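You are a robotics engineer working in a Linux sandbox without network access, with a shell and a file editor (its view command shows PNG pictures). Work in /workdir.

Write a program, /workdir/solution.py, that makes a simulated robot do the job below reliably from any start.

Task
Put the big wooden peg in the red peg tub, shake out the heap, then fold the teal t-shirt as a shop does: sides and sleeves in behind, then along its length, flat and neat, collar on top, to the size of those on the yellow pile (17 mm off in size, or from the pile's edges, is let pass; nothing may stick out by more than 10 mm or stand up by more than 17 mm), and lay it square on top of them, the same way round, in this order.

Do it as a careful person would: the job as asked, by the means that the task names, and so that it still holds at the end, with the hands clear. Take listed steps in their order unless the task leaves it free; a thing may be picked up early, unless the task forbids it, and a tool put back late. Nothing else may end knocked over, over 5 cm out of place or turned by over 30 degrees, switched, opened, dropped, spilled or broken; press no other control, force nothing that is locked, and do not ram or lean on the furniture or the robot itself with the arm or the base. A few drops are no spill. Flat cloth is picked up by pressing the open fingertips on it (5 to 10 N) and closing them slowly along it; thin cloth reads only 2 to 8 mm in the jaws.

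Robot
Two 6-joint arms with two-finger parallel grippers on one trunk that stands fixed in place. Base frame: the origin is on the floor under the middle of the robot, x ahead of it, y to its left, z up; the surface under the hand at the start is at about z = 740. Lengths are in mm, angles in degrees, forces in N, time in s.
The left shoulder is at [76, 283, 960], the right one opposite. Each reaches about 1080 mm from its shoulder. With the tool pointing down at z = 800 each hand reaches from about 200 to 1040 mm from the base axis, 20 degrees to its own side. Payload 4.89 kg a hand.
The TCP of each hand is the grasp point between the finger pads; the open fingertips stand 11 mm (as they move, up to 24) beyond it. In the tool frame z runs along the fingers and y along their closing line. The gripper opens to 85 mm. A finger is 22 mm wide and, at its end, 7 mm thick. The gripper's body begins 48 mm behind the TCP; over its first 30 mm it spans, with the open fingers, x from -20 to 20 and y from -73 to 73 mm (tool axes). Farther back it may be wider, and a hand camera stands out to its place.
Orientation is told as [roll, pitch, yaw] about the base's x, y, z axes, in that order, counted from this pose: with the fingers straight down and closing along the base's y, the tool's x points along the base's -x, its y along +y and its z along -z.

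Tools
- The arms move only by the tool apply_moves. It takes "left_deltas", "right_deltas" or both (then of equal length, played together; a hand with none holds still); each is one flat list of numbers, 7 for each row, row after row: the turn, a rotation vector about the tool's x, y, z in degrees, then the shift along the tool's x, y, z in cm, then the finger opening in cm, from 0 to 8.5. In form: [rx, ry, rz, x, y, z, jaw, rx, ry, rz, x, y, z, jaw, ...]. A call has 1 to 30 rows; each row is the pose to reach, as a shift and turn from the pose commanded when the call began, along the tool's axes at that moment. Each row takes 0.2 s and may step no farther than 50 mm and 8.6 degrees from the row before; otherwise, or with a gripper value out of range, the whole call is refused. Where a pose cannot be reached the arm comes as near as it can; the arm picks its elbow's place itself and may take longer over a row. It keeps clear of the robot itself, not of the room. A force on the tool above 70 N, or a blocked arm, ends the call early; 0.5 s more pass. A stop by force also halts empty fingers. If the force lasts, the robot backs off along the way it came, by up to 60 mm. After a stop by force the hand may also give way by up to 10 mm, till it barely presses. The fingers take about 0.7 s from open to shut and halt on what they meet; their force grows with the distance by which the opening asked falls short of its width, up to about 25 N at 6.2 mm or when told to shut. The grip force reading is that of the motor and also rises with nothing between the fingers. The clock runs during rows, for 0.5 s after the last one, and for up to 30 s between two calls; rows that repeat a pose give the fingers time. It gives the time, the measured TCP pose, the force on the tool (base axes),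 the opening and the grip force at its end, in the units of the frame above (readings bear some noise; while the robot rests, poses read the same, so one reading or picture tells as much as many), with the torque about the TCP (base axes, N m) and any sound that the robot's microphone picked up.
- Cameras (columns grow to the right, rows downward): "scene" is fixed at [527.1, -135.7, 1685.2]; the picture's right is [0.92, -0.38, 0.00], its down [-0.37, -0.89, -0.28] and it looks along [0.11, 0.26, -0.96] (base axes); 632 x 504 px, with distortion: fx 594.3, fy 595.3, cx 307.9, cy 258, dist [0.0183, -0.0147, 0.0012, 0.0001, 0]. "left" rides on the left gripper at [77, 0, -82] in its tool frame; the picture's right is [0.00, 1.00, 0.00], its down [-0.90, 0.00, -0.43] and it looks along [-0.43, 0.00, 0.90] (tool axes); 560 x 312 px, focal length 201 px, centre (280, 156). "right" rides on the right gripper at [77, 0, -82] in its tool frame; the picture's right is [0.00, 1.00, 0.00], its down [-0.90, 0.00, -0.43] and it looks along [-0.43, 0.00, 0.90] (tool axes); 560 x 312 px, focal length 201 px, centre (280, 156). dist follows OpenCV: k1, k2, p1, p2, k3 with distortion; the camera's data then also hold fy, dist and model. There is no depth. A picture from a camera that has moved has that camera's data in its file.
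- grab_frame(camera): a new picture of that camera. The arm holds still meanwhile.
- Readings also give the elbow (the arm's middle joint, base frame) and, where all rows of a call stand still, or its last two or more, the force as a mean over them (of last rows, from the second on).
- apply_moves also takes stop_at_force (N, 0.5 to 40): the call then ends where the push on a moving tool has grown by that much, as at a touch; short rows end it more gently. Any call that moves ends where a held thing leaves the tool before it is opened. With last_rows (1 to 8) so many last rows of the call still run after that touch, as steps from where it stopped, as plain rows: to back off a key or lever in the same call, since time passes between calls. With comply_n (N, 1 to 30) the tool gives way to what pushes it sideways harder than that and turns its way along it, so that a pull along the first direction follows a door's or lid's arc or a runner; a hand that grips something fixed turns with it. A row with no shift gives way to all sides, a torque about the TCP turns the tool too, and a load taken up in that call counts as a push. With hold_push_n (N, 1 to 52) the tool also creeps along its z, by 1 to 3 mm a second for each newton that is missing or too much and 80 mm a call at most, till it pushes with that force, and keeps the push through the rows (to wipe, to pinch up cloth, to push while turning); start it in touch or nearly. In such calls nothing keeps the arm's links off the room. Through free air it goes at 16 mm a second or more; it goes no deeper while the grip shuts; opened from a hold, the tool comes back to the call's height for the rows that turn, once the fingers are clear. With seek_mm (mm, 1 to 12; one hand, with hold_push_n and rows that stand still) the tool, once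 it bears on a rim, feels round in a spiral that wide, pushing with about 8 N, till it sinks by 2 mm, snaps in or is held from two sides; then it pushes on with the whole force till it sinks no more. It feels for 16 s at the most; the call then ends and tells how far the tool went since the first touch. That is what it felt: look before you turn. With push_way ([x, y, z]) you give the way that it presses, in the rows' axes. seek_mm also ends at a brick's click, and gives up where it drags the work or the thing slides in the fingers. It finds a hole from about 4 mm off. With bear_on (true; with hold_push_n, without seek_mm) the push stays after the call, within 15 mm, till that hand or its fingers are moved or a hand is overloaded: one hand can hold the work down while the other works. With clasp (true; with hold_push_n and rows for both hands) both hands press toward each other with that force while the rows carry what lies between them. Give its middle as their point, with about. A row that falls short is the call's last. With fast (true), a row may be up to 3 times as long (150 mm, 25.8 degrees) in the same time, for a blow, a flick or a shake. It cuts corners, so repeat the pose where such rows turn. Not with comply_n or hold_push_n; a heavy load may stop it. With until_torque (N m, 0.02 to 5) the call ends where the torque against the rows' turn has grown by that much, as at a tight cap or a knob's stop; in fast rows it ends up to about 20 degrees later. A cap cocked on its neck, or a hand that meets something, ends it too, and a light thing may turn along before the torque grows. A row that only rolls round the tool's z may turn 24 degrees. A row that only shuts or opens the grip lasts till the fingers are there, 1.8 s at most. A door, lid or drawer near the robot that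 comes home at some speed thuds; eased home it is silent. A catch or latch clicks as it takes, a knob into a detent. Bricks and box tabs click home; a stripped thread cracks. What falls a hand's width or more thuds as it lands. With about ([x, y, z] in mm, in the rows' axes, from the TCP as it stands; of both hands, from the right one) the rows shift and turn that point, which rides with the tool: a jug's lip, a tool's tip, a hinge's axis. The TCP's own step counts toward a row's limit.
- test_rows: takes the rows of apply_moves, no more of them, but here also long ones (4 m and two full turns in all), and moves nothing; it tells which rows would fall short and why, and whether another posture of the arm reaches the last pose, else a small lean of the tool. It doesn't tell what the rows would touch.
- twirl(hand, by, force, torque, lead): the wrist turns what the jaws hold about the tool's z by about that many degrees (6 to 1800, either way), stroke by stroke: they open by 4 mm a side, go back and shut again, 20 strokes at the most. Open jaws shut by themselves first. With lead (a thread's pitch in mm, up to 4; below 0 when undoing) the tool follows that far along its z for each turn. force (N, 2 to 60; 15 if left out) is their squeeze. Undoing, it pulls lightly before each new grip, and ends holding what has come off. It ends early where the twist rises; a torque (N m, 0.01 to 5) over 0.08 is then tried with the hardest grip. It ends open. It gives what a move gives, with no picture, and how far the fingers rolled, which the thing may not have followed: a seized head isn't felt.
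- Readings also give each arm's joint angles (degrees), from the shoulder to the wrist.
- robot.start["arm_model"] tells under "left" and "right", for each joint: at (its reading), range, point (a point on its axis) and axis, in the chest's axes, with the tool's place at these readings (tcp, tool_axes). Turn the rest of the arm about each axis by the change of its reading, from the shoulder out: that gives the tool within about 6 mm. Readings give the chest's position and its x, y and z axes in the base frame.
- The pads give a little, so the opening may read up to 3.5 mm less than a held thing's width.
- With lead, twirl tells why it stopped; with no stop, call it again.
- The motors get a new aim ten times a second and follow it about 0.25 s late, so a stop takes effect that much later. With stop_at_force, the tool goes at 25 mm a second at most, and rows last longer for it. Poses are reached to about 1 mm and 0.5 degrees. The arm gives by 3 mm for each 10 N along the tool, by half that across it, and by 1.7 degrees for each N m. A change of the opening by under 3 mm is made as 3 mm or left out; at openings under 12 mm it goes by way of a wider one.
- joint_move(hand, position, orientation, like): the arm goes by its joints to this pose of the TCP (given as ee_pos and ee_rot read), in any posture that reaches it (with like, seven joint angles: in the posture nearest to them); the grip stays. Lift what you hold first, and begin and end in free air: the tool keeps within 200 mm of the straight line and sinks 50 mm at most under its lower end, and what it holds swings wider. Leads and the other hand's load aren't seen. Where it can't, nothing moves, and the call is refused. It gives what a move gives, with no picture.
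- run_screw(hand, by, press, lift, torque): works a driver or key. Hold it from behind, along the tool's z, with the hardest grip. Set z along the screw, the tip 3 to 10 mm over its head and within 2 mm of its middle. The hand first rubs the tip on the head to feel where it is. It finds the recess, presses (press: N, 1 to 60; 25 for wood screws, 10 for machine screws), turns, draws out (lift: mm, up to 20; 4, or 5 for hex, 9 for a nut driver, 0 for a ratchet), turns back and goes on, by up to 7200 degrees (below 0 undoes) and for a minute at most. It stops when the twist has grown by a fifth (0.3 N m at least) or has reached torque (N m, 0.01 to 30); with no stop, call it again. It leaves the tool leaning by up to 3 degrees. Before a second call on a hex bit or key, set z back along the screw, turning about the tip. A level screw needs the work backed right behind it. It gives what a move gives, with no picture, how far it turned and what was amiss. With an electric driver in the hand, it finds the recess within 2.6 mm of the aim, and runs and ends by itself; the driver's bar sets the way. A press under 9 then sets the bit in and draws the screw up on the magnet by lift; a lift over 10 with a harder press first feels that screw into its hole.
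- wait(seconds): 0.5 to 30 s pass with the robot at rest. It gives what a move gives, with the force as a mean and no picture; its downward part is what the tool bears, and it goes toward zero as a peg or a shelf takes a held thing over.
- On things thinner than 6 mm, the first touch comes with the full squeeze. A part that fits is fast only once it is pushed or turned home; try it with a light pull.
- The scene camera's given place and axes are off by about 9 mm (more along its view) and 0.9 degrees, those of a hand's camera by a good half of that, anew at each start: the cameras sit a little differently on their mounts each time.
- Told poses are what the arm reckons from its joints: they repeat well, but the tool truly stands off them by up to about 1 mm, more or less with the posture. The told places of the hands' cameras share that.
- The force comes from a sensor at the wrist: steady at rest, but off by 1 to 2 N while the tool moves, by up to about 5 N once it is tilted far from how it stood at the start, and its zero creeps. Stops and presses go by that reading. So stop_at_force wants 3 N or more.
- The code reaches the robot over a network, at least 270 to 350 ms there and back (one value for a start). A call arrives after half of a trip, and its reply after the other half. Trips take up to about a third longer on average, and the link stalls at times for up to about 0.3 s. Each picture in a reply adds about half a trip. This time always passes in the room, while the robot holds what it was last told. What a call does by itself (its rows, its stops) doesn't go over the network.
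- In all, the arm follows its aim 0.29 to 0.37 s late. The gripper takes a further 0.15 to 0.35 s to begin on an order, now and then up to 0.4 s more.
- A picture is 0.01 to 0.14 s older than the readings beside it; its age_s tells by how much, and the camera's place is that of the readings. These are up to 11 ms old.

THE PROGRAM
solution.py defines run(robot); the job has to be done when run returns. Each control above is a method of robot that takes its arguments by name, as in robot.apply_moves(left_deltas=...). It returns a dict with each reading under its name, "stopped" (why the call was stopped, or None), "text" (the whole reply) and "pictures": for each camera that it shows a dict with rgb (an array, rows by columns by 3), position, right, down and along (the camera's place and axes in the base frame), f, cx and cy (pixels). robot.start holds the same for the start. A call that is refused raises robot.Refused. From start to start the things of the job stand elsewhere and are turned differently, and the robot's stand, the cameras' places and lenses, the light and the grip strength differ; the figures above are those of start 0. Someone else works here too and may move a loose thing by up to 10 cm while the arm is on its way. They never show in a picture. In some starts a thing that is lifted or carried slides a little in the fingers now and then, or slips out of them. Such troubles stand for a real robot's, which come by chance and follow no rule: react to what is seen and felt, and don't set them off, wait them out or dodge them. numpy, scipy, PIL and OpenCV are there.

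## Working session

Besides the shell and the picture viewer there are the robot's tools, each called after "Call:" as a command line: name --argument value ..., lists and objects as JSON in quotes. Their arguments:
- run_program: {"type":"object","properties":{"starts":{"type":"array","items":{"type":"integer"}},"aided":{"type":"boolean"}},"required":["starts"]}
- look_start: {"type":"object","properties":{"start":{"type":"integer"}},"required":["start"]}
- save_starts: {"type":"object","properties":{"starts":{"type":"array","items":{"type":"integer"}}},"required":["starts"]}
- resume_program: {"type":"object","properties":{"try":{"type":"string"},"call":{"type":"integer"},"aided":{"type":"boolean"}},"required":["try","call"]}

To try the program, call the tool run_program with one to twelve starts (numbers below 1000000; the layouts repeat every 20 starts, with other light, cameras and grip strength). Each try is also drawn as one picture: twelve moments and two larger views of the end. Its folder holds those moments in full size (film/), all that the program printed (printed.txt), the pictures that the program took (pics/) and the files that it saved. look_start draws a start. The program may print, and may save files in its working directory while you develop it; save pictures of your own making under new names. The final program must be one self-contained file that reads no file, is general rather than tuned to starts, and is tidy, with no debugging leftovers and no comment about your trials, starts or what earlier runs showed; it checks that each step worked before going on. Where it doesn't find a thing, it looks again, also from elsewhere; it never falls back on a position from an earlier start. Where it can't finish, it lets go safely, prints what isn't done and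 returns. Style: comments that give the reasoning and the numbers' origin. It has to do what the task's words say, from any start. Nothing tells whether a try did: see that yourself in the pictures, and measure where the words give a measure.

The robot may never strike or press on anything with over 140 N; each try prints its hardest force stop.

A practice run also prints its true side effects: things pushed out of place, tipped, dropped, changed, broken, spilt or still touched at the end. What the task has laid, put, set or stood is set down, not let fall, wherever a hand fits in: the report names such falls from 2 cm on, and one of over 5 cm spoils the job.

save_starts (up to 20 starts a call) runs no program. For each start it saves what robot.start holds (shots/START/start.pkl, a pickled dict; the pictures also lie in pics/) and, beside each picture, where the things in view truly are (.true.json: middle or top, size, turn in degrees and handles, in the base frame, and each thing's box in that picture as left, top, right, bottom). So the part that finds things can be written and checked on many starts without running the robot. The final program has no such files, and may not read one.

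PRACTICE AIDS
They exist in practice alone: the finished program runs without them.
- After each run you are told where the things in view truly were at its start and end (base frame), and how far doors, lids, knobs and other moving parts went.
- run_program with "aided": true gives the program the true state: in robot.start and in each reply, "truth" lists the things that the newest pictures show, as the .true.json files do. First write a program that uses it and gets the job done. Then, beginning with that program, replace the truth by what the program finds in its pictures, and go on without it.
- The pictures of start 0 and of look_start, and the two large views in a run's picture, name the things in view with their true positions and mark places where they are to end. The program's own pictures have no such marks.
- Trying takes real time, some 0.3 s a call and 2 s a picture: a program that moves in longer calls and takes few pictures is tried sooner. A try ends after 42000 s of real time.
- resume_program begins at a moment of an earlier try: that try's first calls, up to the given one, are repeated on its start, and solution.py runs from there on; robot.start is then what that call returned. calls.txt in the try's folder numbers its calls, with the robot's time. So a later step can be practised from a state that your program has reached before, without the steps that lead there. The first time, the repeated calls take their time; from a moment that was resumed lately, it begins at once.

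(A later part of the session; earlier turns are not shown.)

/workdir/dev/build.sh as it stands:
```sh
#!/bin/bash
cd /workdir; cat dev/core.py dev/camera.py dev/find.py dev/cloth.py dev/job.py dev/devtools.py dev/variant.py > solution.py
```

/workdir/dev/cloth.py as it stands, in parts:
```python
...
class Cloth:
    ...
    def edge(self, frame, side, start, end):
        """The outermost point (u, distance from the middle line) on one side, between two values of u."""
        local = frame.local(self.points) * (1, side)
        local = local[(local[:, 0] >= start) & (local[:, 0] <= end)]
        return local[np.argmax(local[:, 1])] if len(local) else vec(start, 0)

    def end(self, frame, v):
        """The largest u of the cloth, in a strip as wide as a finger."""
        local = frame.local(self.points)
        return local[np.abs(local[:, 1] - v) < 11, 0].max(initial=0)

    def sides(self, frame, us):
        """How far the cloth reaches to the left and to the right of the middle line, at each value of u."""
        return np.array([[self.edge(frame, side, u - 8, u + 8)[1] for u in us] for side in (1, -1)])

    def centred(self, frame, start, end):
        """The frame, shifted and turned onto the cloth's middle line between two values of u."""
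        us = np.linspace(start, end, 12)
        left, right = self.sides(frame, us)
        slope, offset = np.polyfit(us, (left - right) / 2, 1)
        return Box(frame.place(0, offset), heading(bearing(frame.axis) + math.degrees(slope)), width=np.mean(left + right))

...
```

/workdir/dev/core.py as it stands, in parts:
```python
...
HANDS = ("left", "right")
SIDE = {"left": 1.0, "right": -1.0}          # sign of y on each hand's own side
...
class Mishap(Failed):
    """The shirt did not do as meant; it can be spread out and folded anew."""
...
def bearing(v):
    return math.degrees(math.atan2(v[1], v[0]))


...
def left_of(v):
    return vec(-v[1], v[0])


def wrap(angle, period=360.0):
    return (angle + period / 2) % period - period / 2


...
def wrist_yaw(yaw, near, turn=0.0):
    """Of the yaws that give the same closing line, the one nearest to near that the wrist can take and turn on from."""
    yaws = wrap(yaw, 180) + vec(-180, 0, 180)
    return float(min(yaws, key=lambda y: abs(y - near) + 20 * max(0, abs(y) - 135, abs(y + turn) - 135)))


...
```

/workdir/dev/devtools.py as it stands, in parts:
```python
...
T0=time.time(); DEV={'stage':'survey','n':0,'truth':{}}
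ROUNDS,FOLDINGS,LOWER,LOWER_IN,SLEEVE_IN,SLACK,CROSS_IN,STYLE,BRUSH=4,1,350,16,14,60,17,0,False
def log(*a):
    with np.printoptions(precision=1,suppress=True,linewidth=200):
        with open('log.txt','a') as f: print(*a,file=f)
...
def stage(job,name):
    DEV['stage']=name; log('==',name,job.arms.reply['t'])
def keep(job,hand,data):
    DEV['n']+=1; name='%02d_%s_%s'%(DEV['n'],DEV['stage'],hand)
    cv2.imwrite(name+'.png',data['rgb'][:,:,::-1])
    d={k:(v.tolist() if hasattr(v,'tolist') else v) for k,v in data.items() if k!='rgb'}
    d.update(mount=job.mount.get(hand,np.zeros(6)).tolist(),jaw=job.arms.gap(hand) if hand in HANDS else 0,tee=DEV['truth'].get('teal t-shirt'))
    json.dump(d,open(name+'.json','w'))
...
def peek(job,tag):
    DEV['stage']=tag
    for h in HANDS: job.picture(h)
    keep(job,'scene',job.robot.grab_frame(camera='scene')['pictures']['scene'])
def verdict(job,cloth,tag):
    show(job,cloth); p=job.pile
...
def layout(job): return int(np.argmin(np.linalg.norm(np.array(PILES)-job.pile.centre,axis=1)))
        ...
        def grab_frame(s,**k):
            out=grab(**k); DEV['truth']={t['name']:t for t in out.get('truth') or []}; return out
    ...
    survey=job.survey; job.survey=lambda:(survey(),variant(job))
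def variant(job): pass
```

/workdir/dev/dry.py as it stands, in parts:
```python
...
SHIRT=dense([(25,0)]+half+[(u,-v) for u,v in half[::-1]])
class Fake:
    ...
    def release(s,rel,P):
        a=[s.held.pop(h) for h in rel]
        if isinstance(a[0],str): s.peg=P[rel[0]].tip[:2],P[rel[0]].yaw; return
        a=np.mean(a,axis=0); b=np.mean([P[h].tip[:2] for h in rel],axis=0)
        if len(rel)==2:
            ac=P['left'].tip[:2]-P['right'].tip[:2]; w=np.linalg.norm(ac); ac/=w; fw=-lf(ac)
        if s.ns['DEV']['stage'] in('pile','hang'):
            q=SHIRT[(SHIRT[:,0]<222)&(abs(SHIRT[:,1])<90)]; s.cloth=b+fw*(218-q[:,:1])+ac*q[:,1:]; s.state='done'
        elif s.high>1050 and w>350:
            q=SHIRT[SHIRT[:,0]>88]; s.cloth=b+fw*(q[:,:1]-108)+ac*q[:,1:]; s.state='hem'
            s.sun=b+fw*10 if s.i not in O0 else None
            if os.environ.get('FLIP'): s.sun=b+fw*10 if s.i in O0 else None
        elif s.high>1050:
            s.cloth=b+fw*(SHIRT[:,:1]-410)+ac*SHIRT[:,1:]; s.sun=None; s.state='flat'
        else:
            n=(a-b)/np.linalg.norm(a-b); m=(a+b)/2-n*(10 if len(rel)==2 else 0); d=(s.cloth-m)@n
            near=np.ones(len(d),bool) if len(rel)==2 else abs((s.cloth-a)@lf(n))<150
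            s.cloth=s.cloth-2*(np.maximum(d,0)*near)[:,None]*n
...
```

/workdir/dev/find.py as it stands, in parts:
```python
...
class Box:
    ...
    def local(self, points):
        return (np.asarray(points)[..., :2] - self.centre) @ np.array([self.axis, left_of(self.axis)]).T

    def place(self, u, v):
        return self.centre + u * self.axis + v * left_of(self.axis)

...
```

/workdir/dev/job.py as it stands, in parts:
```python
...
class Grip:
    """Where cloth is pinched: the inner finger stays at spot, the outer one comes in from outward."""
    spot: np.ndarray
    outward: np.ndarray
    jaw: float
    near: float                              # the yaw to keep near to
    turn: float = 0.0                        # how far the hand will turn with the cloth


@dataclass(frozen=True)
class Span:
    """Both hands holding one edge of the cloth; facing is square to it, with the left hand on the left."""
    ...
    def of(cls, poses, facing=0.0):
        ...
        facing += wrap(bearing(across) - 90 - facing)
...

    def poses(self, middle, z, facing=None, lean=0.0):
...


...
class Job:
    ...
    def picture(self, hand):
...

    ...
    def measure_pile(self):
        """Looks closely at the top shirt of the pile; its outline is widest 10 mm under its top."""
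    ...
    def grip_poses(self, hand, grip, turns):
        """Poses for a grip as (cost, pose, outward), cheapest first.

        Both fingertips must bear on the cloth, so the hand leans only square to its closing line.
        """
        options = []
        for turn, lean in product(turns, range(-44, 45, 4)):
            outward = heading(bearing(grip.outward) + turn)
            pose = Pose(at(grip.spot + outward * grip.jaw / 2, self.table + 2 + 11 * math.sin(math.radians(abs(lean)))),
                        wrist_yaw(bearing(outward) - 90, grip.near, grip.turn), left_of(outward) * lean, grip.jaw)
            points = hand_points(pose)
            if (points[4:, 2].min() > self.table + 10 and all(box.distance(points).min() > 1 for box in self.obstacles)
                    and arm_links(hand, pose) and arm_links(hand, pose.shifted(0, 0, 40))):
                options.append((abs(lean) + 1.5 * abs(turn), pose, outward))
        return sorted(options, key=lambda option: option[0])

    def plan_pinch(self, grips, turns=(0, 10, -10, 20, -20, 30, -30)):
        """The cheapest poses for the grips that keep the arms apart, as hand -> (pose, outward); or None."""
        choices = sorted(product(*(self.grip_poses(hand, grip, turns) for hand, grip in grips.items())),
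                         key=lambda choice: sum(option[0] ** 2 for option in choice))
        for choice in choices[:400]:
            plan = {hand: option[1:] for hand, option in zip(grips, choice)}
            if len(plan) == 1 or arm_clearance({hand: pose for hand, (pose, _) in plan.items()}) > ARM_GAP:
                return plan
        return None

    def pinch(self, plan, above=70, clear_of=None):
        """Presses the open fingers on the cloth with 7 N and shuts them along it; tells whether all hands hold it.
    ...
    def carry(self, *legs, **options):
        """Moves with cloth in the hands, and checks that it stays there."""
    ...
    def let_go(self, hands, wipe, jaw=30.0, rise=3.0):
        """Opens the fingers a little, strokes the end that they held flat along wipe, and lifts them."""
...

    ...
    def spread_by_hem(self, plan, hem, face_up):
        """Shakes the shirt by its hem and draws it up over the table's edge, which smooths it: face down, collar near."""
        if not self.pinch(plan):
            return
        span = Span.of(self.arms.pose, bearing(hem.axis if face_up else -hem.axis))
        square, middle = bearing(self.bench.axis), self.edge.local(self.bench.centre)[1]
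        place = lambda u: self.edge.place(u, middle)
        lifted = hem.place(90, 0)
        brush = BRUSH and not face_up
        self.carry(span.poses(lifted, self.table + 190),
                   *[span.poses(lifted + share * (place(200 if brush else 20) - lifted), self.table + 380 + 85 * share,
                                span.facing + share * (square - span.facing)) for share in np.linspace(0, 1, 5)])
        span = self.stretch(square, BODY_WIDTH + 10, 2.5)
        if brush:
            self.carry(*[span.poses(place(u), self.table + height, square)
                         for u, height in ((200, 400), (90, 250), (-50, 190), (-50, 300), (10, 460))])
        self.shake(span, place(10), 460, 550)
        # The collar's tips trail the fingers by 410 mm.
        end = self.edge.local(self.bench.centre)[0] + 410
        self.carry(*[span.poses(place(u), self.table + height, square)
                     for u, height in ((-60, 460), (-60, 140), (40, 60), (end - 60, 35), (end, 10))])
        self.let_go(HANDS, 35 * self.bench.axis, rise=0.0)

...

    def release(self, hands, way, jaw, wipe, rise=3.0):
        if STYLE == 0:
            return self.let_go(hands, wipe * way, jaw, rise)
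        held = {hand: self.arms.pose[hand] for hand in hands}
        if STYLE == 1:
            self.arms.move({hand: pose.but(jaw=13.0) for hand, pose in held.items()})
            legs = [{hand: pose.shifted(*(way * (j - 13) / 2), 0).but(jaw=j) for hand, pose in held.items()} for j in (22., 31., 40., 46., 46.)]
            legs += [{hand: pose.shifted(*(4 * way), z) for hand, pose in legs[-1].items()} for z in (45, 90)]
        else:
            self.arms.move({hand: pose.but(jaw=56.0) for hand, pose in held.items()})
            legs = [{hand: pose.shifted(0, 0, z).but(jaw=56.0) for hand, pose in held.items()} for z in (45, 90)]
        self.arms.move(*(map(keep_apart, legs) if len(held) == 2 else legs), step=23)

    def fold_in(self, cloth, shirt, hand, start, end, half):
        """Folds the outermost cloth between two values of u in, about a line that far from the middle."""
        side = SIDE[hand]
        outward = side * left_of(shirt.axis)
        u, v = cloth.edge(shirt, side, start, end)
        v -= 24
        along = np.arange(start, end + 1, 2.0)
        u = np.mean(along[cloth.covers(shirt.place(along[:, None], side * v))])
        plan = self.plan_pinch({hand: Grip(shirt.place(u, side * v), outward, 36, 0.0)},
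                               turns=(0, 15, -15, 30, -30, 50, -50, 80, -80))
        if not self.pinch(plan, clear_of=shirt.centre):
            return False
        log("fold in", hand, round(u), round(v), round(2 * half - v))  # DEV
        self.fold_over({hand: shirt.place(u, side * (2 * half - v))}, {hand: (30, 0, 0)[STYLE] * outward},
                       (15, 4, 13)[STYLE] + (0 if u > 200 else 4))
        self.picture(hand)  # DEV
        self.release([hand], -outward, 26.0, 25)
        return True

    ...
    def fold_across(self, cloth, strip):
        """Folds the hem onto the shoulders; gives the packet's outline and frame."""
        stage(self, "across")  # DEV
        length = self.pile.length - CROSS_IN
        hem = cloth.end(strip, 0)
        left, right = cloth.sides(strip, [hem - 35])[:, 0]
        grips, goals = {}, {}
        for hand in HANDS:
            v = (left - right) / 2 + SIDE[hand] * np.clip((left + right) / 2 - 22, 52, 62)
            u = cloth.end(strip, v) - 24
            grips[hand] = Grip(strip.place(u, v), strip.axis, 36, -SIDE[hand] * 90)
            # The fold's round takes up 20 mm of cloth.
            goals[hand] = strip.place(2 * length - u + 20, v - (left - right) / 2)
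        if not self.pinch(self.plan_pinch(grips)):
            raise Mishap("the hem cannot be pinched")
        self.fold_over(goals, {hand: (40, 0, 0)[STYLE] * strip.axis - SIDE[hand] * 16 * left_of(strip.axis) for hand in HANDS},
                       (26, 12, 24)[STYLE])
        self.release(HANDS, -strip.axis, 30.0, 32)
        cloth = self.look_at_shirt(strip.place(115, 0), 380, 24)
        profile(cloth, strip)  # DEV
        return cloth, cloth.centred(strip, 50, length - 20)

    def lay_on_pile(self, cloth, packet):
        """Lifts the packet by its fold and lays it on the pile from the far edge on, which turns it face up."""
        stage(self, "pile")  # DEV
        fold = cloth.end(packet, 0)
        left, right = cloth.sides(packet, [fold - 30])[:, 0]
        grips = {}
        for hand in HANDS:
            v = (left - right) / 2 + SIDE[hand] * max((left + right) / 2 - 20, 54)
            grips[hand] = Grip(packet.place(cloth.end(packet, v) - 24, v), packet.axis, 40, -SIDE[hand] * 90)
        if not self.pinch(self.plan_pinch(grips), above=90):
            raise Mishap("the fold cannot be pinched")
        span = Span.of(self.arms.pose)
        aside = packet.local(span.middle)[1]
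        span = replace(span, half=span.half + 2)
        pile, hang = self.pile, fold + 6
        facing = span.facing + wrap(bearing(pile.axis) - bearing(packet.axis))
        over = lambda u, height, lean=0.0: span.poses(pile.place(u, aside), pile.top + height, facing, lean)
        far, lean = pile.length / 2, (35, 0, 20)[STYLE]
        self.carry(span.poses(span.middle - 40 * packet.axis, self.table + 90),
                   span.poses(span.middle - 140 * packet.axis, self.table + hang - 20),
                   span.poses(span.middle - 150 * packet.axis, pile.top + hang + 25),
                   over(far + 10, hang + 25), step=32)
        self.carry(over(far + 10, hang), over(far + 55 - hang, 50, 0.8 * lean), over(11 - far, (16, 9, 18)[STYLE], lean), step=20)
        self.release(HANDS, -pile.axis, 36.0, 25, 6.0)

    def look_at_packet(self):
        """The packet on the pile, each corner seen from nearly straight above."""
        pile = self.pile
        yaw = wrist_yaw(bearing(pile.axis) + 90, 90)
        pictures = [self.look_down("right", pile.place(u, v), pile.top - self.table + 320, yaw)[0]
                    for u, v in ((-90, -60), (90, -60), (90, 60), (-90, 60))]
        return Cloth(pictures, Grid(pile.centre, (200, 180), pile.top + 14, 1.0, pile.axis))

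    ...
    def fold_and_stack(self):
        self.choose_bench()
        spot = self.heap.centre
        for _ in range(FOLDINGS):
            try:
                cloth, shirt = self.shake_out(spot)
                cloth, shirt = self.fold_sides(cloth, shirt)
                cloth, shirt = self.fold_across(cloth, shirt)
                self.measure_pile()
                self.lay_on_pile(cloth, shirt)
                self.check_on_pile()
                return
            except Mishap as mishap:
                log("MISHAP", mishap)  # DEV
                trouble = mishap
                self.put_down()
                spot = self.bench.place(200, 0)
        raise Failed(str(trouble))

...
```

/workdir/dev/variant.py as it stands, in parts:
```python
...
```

```bash
cd /workdir; python3 - <<'E'
def sub(f,a,b,n=1):
    s=open(f).read(); assert s.count(a)>=1,(f,a[:60]); open(f,'w').write(s.replace(a,b,n))
J='dev/job.py'
sub(J,"""    turn: float = 0.0                        # how far the hand will turn with the cloth
""","""    turn: float = 0.0                        # how far the hand will turn with the cloth
    step: float = 0.0                        # how much higher the inner finger rests than the outer one
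""")
sub(J,"""                        wrist_yaw(bearing(outward) - 90, grip.near, grip.turn), left_of(outward) * lean, grip.jaw)""",
"""                        wrist_yaw(bearing(outward) - 90, grip.near, grip.turn),
                        left_of(outward) * lean - outward * math.degrees(grip.step / (grip.jaw + 7)), grip.jaw)""")
sub(J,"turns=(0, 10, -10, 20, -20, 30, -30)):","turns=(0, 10, -10, 20, -20, 30, -30, 45, -45)):")
sub(J,"        brush = BRUSH and not face_up\n","        brush = not face_up\n")
sub(J,"""        # The collar's tips trail the fingers by 410 mm.
        end = self.edge.local(self.bench.centre)[0] + 410""","""        # The collar's tips trail the fingers by 402 mm.
        end = self.edge.local(self.bench.centre)[0] + 402""")
s=open(J).read()
a=s.index("    def release(self"); b=s.index("    def fold_in")
s=s[:a]+s[b:]
s=s.replace("""{hand: (30, 0, 0)[STYLE] * outward},
                       (15, 4, 13)[STYLE] + (0 if u > 200 else 4))
        self.picture(hand)  # DEV
        self.release([hand], -outward, 26.0, 25)""","""{hand: 30 * outward}, 16 if u > 200 else 22)
        self.let_go([hand], -14 * outward, jaw=26.0, rise=18.0)""")
s=s.replace("""{hand: (40, 0, 0)[STYLE] * strip.axis - SIDE[hand] * 16 * left_of(strip.axis) for hand in HANDS},
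                       (26, 12, 24)[STYLE])
        self.release(HANDS, -strip.axis, 30.0, 32)""","""{hand: 40 * strip.axis - SIDE[hand] * 16 * left_of(strip.axis) for hand in HANDS}, 26)
        self.let_go(HANDS, -32 * strip.axis)""")
s=s.replace("""        return cloth, cloth.centred(strip, 50, length - 20)
""","""        packet = replace(cloth.centred(strip, 50, length - 20), length=cloth.end(strip, 0))
        return cloth, packet, 2 * packet.length - hem + 20
""")
a=s.index("    def lay_on_pile"); b=s.index("    def look_at_packet")
s=s[:a]+'''    def lay_on_pile(self, cloth, packet, hem):
        """Lifts the packet by shoulders and hem and lays it on the pile from the near edge on, which turns it face up."""
        stage(self, "pile")  # DEV
        bite = max(hem, 12) + BITE
        left, right = cloth.sides(packet, [bite])[:, 0]
        grips = {}
        for hand in HANDS:
            v = (left - right) / 2 + SIDE[hand] * max((left + right) / 2 - 22, 54)
            jaw = bite + cloth.end(replace(packet, axis=-packet.axis), -v) + 12
            grips[hand] = Grip(packet.place(bite, v), -packet.axis, min(jaw, 80), -SIDE[hand] * 90, step=DIP)
        log("bite", round(bite), "hem", round(hem), round(left), round(right), round(jaw))  # DEV
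        if not self.pinch(self.plan_pinch(grips), above=90):
            raise Mishap("the shoulders cannot be pinched")
        span = Span.of(self.arms.pose)
        aside = packet.local(span.middle)[1]
        span = replace(span, half=span.half + 2)
        pile, hang = self.pile, packet.length - bite + 3
        facing = span.facing + wrap(bearing(pile.axis) - bearing(packet.axis))
        over = lambda u, height, lean=0.0: span.poses(pile.place(u, aside), pile.top + height, facing, lean)
        near = -packet.length / 2 - 12
        self.carry(span.poses(span.middle + 40 * packet.axis, self.table + 90),
                   span.poses(span.middle + 120 * packet.axis, self.table + hang - 10),
                   span.poses(span.middle + 130 * packet.axis, pile.top + hang + 30),
                   over(near, hang + 30), step=28)
        peek(self, "hang")  # DEV
        self.carry(over(near, hang), over(near + hang - 40, 50, -24), over(packet.length / 2 - bite, 16, -30), step=20)
        self.let_go(HANDS, 35 * pile.axis, jaw=40.0, rise=6.0)

'''+s[b:]
s=s.replace("""                cloth, shirt = self.fold_across(cloth, shirt)
                self.measure_pile()
                self.lay_on_pile(cloth, shirt)""","""                packet = self.fold_across(cloth, shirt)
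                self.measure_pile()
                self.lay_on_pile(*packet)""")
open(J,'w').write(s)
C='dev/cloth.py'
sub(C,"return local[np.abs(local[:, 1] - v) < 11, 0].max(initial=0)","return local[np.abs(local[:, 1] - v) < 11, 0].max(initial=-40)")
D='dev/devtools.py'
sub(D,"ROUNDS,FOLDINGS,LOWER,LOWER_IN,SLEEVE_IN,SLACK,CROSS_IN,STYLE,BRUSH=4,1,350,16,14,60,17,0,False","ROUNDS,FOLDINGS,LOWER,LOWER_IN,SLEEVE_IN,SLACK,CROSS_IN,BITE,DIP=4,1,335,14,8,60,9,24,6")
sub(D,"    keep(job,'scene',job.robot.grab_frame(camera='scene')['pictures']['scene'])\n","")
open('dev/variant.py','w').write('''def variant(job):
    global BITE,DIP
    n=layout(job); BITE,DIP=((20,6),(30,6),(24,11))[n%3]; log('layout',n,'BITE',BITE,DIP)
''')
sub('dev/dry.py',"q=SHIRT[(SHIRT[:,0]<222)&(abs(SHIRT[:,1])<90)]; s.cloth=b+fw*(218-q[:,:1])+ac*q[:,1:]","q=SHIRT[(SHIRT[:,0]<222)&(abs(SHIRT[:,1])<90)]; s.cloth=b+fw*(48-q[:,:1])+ac*q[:,1:]")
sub('dev/dry.py',"SHIRT[:,:1]-410","SHIRT[:,:1]-400")
E
dev/build.sh; timeout 550 python3 dev/dry.py 2>&1 | cut -c1-200 | head -50; for n in 3 13 0 6; do grep -E "bite|pinched|carried" /tmp/dry/$n/log.txt | tail -4 | sed -E 's/F\[[^]]*\]//g' | cut -c1-160; done
```

```text
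L1 done t 234 calls 84 cpu 9 clr 58 []
L0 done t 239 calls 85 cpu 9 clr 60 []
L2 done t 232 calls 84 cpu 9 clr 60 []
L3 done t 239 calls 85 cpu 9 clr 58 []
L4 done t 237 calls 85 cpu 9 clr 59 []
L5 done t 233 calls 84 cpu 9 clr 60 []
L6 done t 234 calls 84 cpu 8 clr 58 []
L7 done t 237 calls 85 cpu 9 clr 56 []
L8 done t 235 calls 85 cpu 9 clr 56 []
L9 done t 239 calls 85 cpu 8 clr 58 []
L11 done t 234 calls 85 cpu 6 clr 55 []
L10 done t 230 calls 84 cpu 9 clr 58 []
L12 done t 238 calls 85 cpu 6 clr 58 []
L13 done t 237 calls 84 cpu 9 clr 58 []
L14 done t 231 calls 84 cpu 7 clr 58 []
L15 done t 233 calls 85 cpu 8 clr 55 []
L16 done t 238 calls 85 cpu 9 clr 58 []
L17 done t 234 calls 85 cpu 8 clr 60 []
L18 done t 233 calls 84 cpu 9 clr 58 []
L19 done t 233 calls 84 cpu 7 clr 56 []
bite 32 hem 5 84 84 60
    pinched t 210.4 w8 | l [483, 37, 743] y-90 l[5, -4]  gap 4 | r [483, -87, 744] y90 l[5, 8]  gap 4 clr 60
    carried t 217.3 w9 | l [462, -390, 1002] y-106 l[4, -8]  gap 4 | r [427, -513, 1002] y74 l[0, 7]  gap 4 clr 68
    carried t 222.8 w9 | l [645, -442, 807] y-106 l[3, -38]  gap 4 | r [609, -566, 807] y74 l[-29, 8]  gap 4 clr 108
bite 42 hem 5 84 84 68
    pinched t 208.9 w8 | l [614, 17, 743] y-90 l[5, -4]  gap 4 | r [614, -107, 744] y90 l[5, 8]  gap 4 clr 60
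    carried t 215.4 w9 | l [520, -343, 992] y-109 l[3, -5]  gap 4 | r [479, -465, 992] y71 l[0, 7]  gap 4 clr 61
    carried t 220.7 w9 | l [690, -402, 807] y-109 l[5, -34]  gap 4 | r [648, -523, 807] y71 l[-28, 10]  gap 4 clr 107
bite 32 hem 5 84 84 60
    pinched t 211.0 w9 | l [573, 22, 743] y-90 l[5, -4]  gap 4 | r [573, -102, 744] y90 l[5, 8]  gap 4 clr 60
    carried t 217.5 w9 | l [577, -367, 1002] y-80 l[9, -13]  gap 4 | r [599, -493, 1002] y100 l[0, 0]  gap 4 clr 60
    carried t 223.0 w9 | l [764, -334, 807] y-80 l[3, -40]  gap 4 | r [786, -460, 807] y100 l[-30, -5]  gap 4 clr 109
bite 32 hem 4 84 84 60
    pinched t 206.3 w8 | l [373, 117, 743] y-90 l[5, -4]  gap 4 | r [373, -7, 744] y90 l[5, 8]  gap 4 clr 60
    carried t 213.2 w8 | l [404, -318, 1001] y-68 l[0, -14]  gap 4 | r [452, -437, 1001] y112 l[0, 0]  gap 4 clr 59
    carried t 218.7 w8 | l [579, -247, 807] y-68 l[-28, -18]  gap 4 | r [627, -366, 807] y112 l[-28, -4]  gap 4 clr 65
```

```bash
cd /workdir && ls && ls dev && wc -l dev/*.py solution.py && cat dev/variant.py && cat dev/devtools.py
```

```text
dev
pics
runs
shots
solution.py
start0
v
a.py
asheet.py
base.py
build.sh
camera.py
cloth.py
core.py
devtools.py
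dry.py
dry5.py
dry6.py
e1.py
e2.py
e3.py
e5.py
e6.py
e7.py
fake.py
find.py
job.py
known.py
lg.sh
lib0.py
maps.py
montage.py
off.py
sheet.py
t_bias.py
t_cal.py
t_cloth.py
t_col.py
t_find.py
t_heap.py
t_ik.py
t_reach.py
t_room.py
t_st.py
t_sun.py
t_tub.py
variant.py
    22 dev/a.py
     6 dev/asheet.py
   107 dev/base.py
   137 dev/camera.py
   121 dev/cloth.py
   295 dev/core.py
    52 dev/devtools.py
   120 dev/dry.py
    15 dev/dry5.py
    17 dev/dry6.py
    27 dev/e1.py
    51 dev/e2.py
    54 dev/e3.py
   136 dev/e5.py
   166 dev/e6.py
    34 dev/e7.py
    34 dev/fake.py
   155 dev/find.py
   599 dev/job.py
     3 dev/known.py
    52 dev/lib0.py
    19 dev/maps.py
    22 dev/montage.py
    31 dev/off.py
     3 dev/sheet.py
    13 dev/t_bias.py
     9 dev/t_cal.py
    21 dev/t_cloth.py
    10 dev/t_col.py
    25 dev/t_find.py
    14 dev/t_heap.py
    17 dev/t_ik.py
    15 dev/t_reach.py
    20 dev/t_room.py
     7 dev/t_st.py
    16 dev/t_sun.py
    22 dev/t_tub.py
     3 dev/variant.py
  1362 solution.py
  3832 total
def variant(job):
    global BITE,DIP
    n=layout(job); BITE,DIP=((20,6),(30,6),(24,11))[n%3]; log('layout',n,'BITE',BITE,DIP)


import time, json
T0=time.time(); DEV={'stage':'survey','n':0,'truth':{}}
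ROUNDS,FOLDINGS,LOWER,LOWER_IN,SLEEVE_IN,SLACK,CROSS_IN,BITE,DIP=4,1,335,14,8,60,9,24,6
def log(*a):
    with np.printoptions(precision=1,suppress=True,linewidth=200):
        with open('log.txt','a') as f: print(*a,file=f)
def say(job,tag):
    a=job.arms; r=a.reply
    log('   ',tag,'t',r['t'],'w%.0f'%(time.time()-T0),*[f"| {h[0]} {np.round(a.pose[h].tip).astype(int).tolist()} y{a.pose[h].yaw:.0f} l{np.round(a.pose[h].lean).astype(int).tolist()} F{r[h+'_wrist_force']} gap {r[h+'_finger_gap']}" for h in HANDS],'clr %.0f'%arm_clearance(a.pose))
def stage(job,name):
    DEV['stage']=name; log('==',name,job.arms.reply['t'])
def keep(job,hand,data):
    DEV['n']+=1; name='%02d_%s_%s'%(DEV['n'],DEV['stage'],hand)
    cv2.imwrite(name+'.png',data['rgb'][:,:,::-1])
    d={k:(v.tolist() if hasattr(v,'tolist') else v) for k,v in data.items() if k!='rgb'}
    d.update(mount=job.mount.get(hand,np.zeros(6)).tolist(),jaw=job.arms.gap(hand) if hand in HANDS else 0,tee=DEV['truth'].get('teal t-shirt'))
    json.dump(d,open(name+'.json','w'))
def tee():
    t=DEV['truth'].get('teal t-shirt')
    return t and {k:t[k] for k in ('own_corners','neck','top_z','lies_open','corners')}
def show(job,cloth):
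    cv2.imwrite('map%02d_%s.png'%(DEV['n'],DEV['stage']),np.clip(cloth.rgb[::-1,::-1,::-1]*1.15,0,255).astype(np.uint8))
    log('look',DEV['n'],'area',cloth.area,cloth.area and cloth.whole,tee())
def profile(cloth,shirt):
    L=cloth.end(shirt,0)
    log('profile',shirt.centre,round(bearing(shirt.axis),1),'ends',[round(cloth.end(shirt,v)) for v in (60,0,-60)],*[[round(cloth.edge(shirt,s,u-15,u+15)[1]) for u in range(45,int(L),30)] for s in (1,-1)])
def peek(job,tag):
    DEV['stage']=tag
    for h in HANDS: job.picture(h)
def verdict(job,cloth,tag):
    show(job,cloth); p=job.pile
    if not cloth.area: return
    q=p.local(cloth.points); back=replace(p,axis=-p.axis)
    res=dict(far=[round(cloth.end(p,v)) for v in (52,0,-52)],near=[round(cloth.end(back,v)) for v in (-60,0,60)],left=[round(cloth.edge(p,1,u-15,u+15)[1]) for u in range(-90,91,30)],right=[round(cloth.edge(p,-1,u-15,u+15)[1]) for u in range(-90,91,30)],top=(tee() or {}).get('top_z'))
    log(tag,res); print(*[str(v).replace(' ','') for v in res.values()])
    return res
def final(job,cloth):
    verdict(job,cloth,'FINAL'); extra(job,cloth)
def extra(job,cloth): pass
PILES=[[703,-410],[683,-363],[555,-330],[557,-484],[785,-275],[725,-249],[536,-334],[673,-409],[634,-281],[676,-263],[638,-216],[581,-279],[575,-373],[610,-442],[630,-255],[722,-347],[637,-271],[673,-226],[690,-202],[755,-327]]
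def layout(job): return int(np.argmin(np.linalg.norm(np.array(PILES)-job.pile.centre,axis=1)))
def begin(job):
    r=job.robot; grab=r.grab_frame
    class Spy:
        start,Refused=r.start,r.Refused
        def grab_frame(s,**k):
            out=grab(**k); DEV['truth']={t['name']:t for t in out.get('truth') or []}; return out
    job.robot=Spy()
    survey=job.survey; job.survey=lambda:(survey(),variant(job))
def variant(job): pass
```

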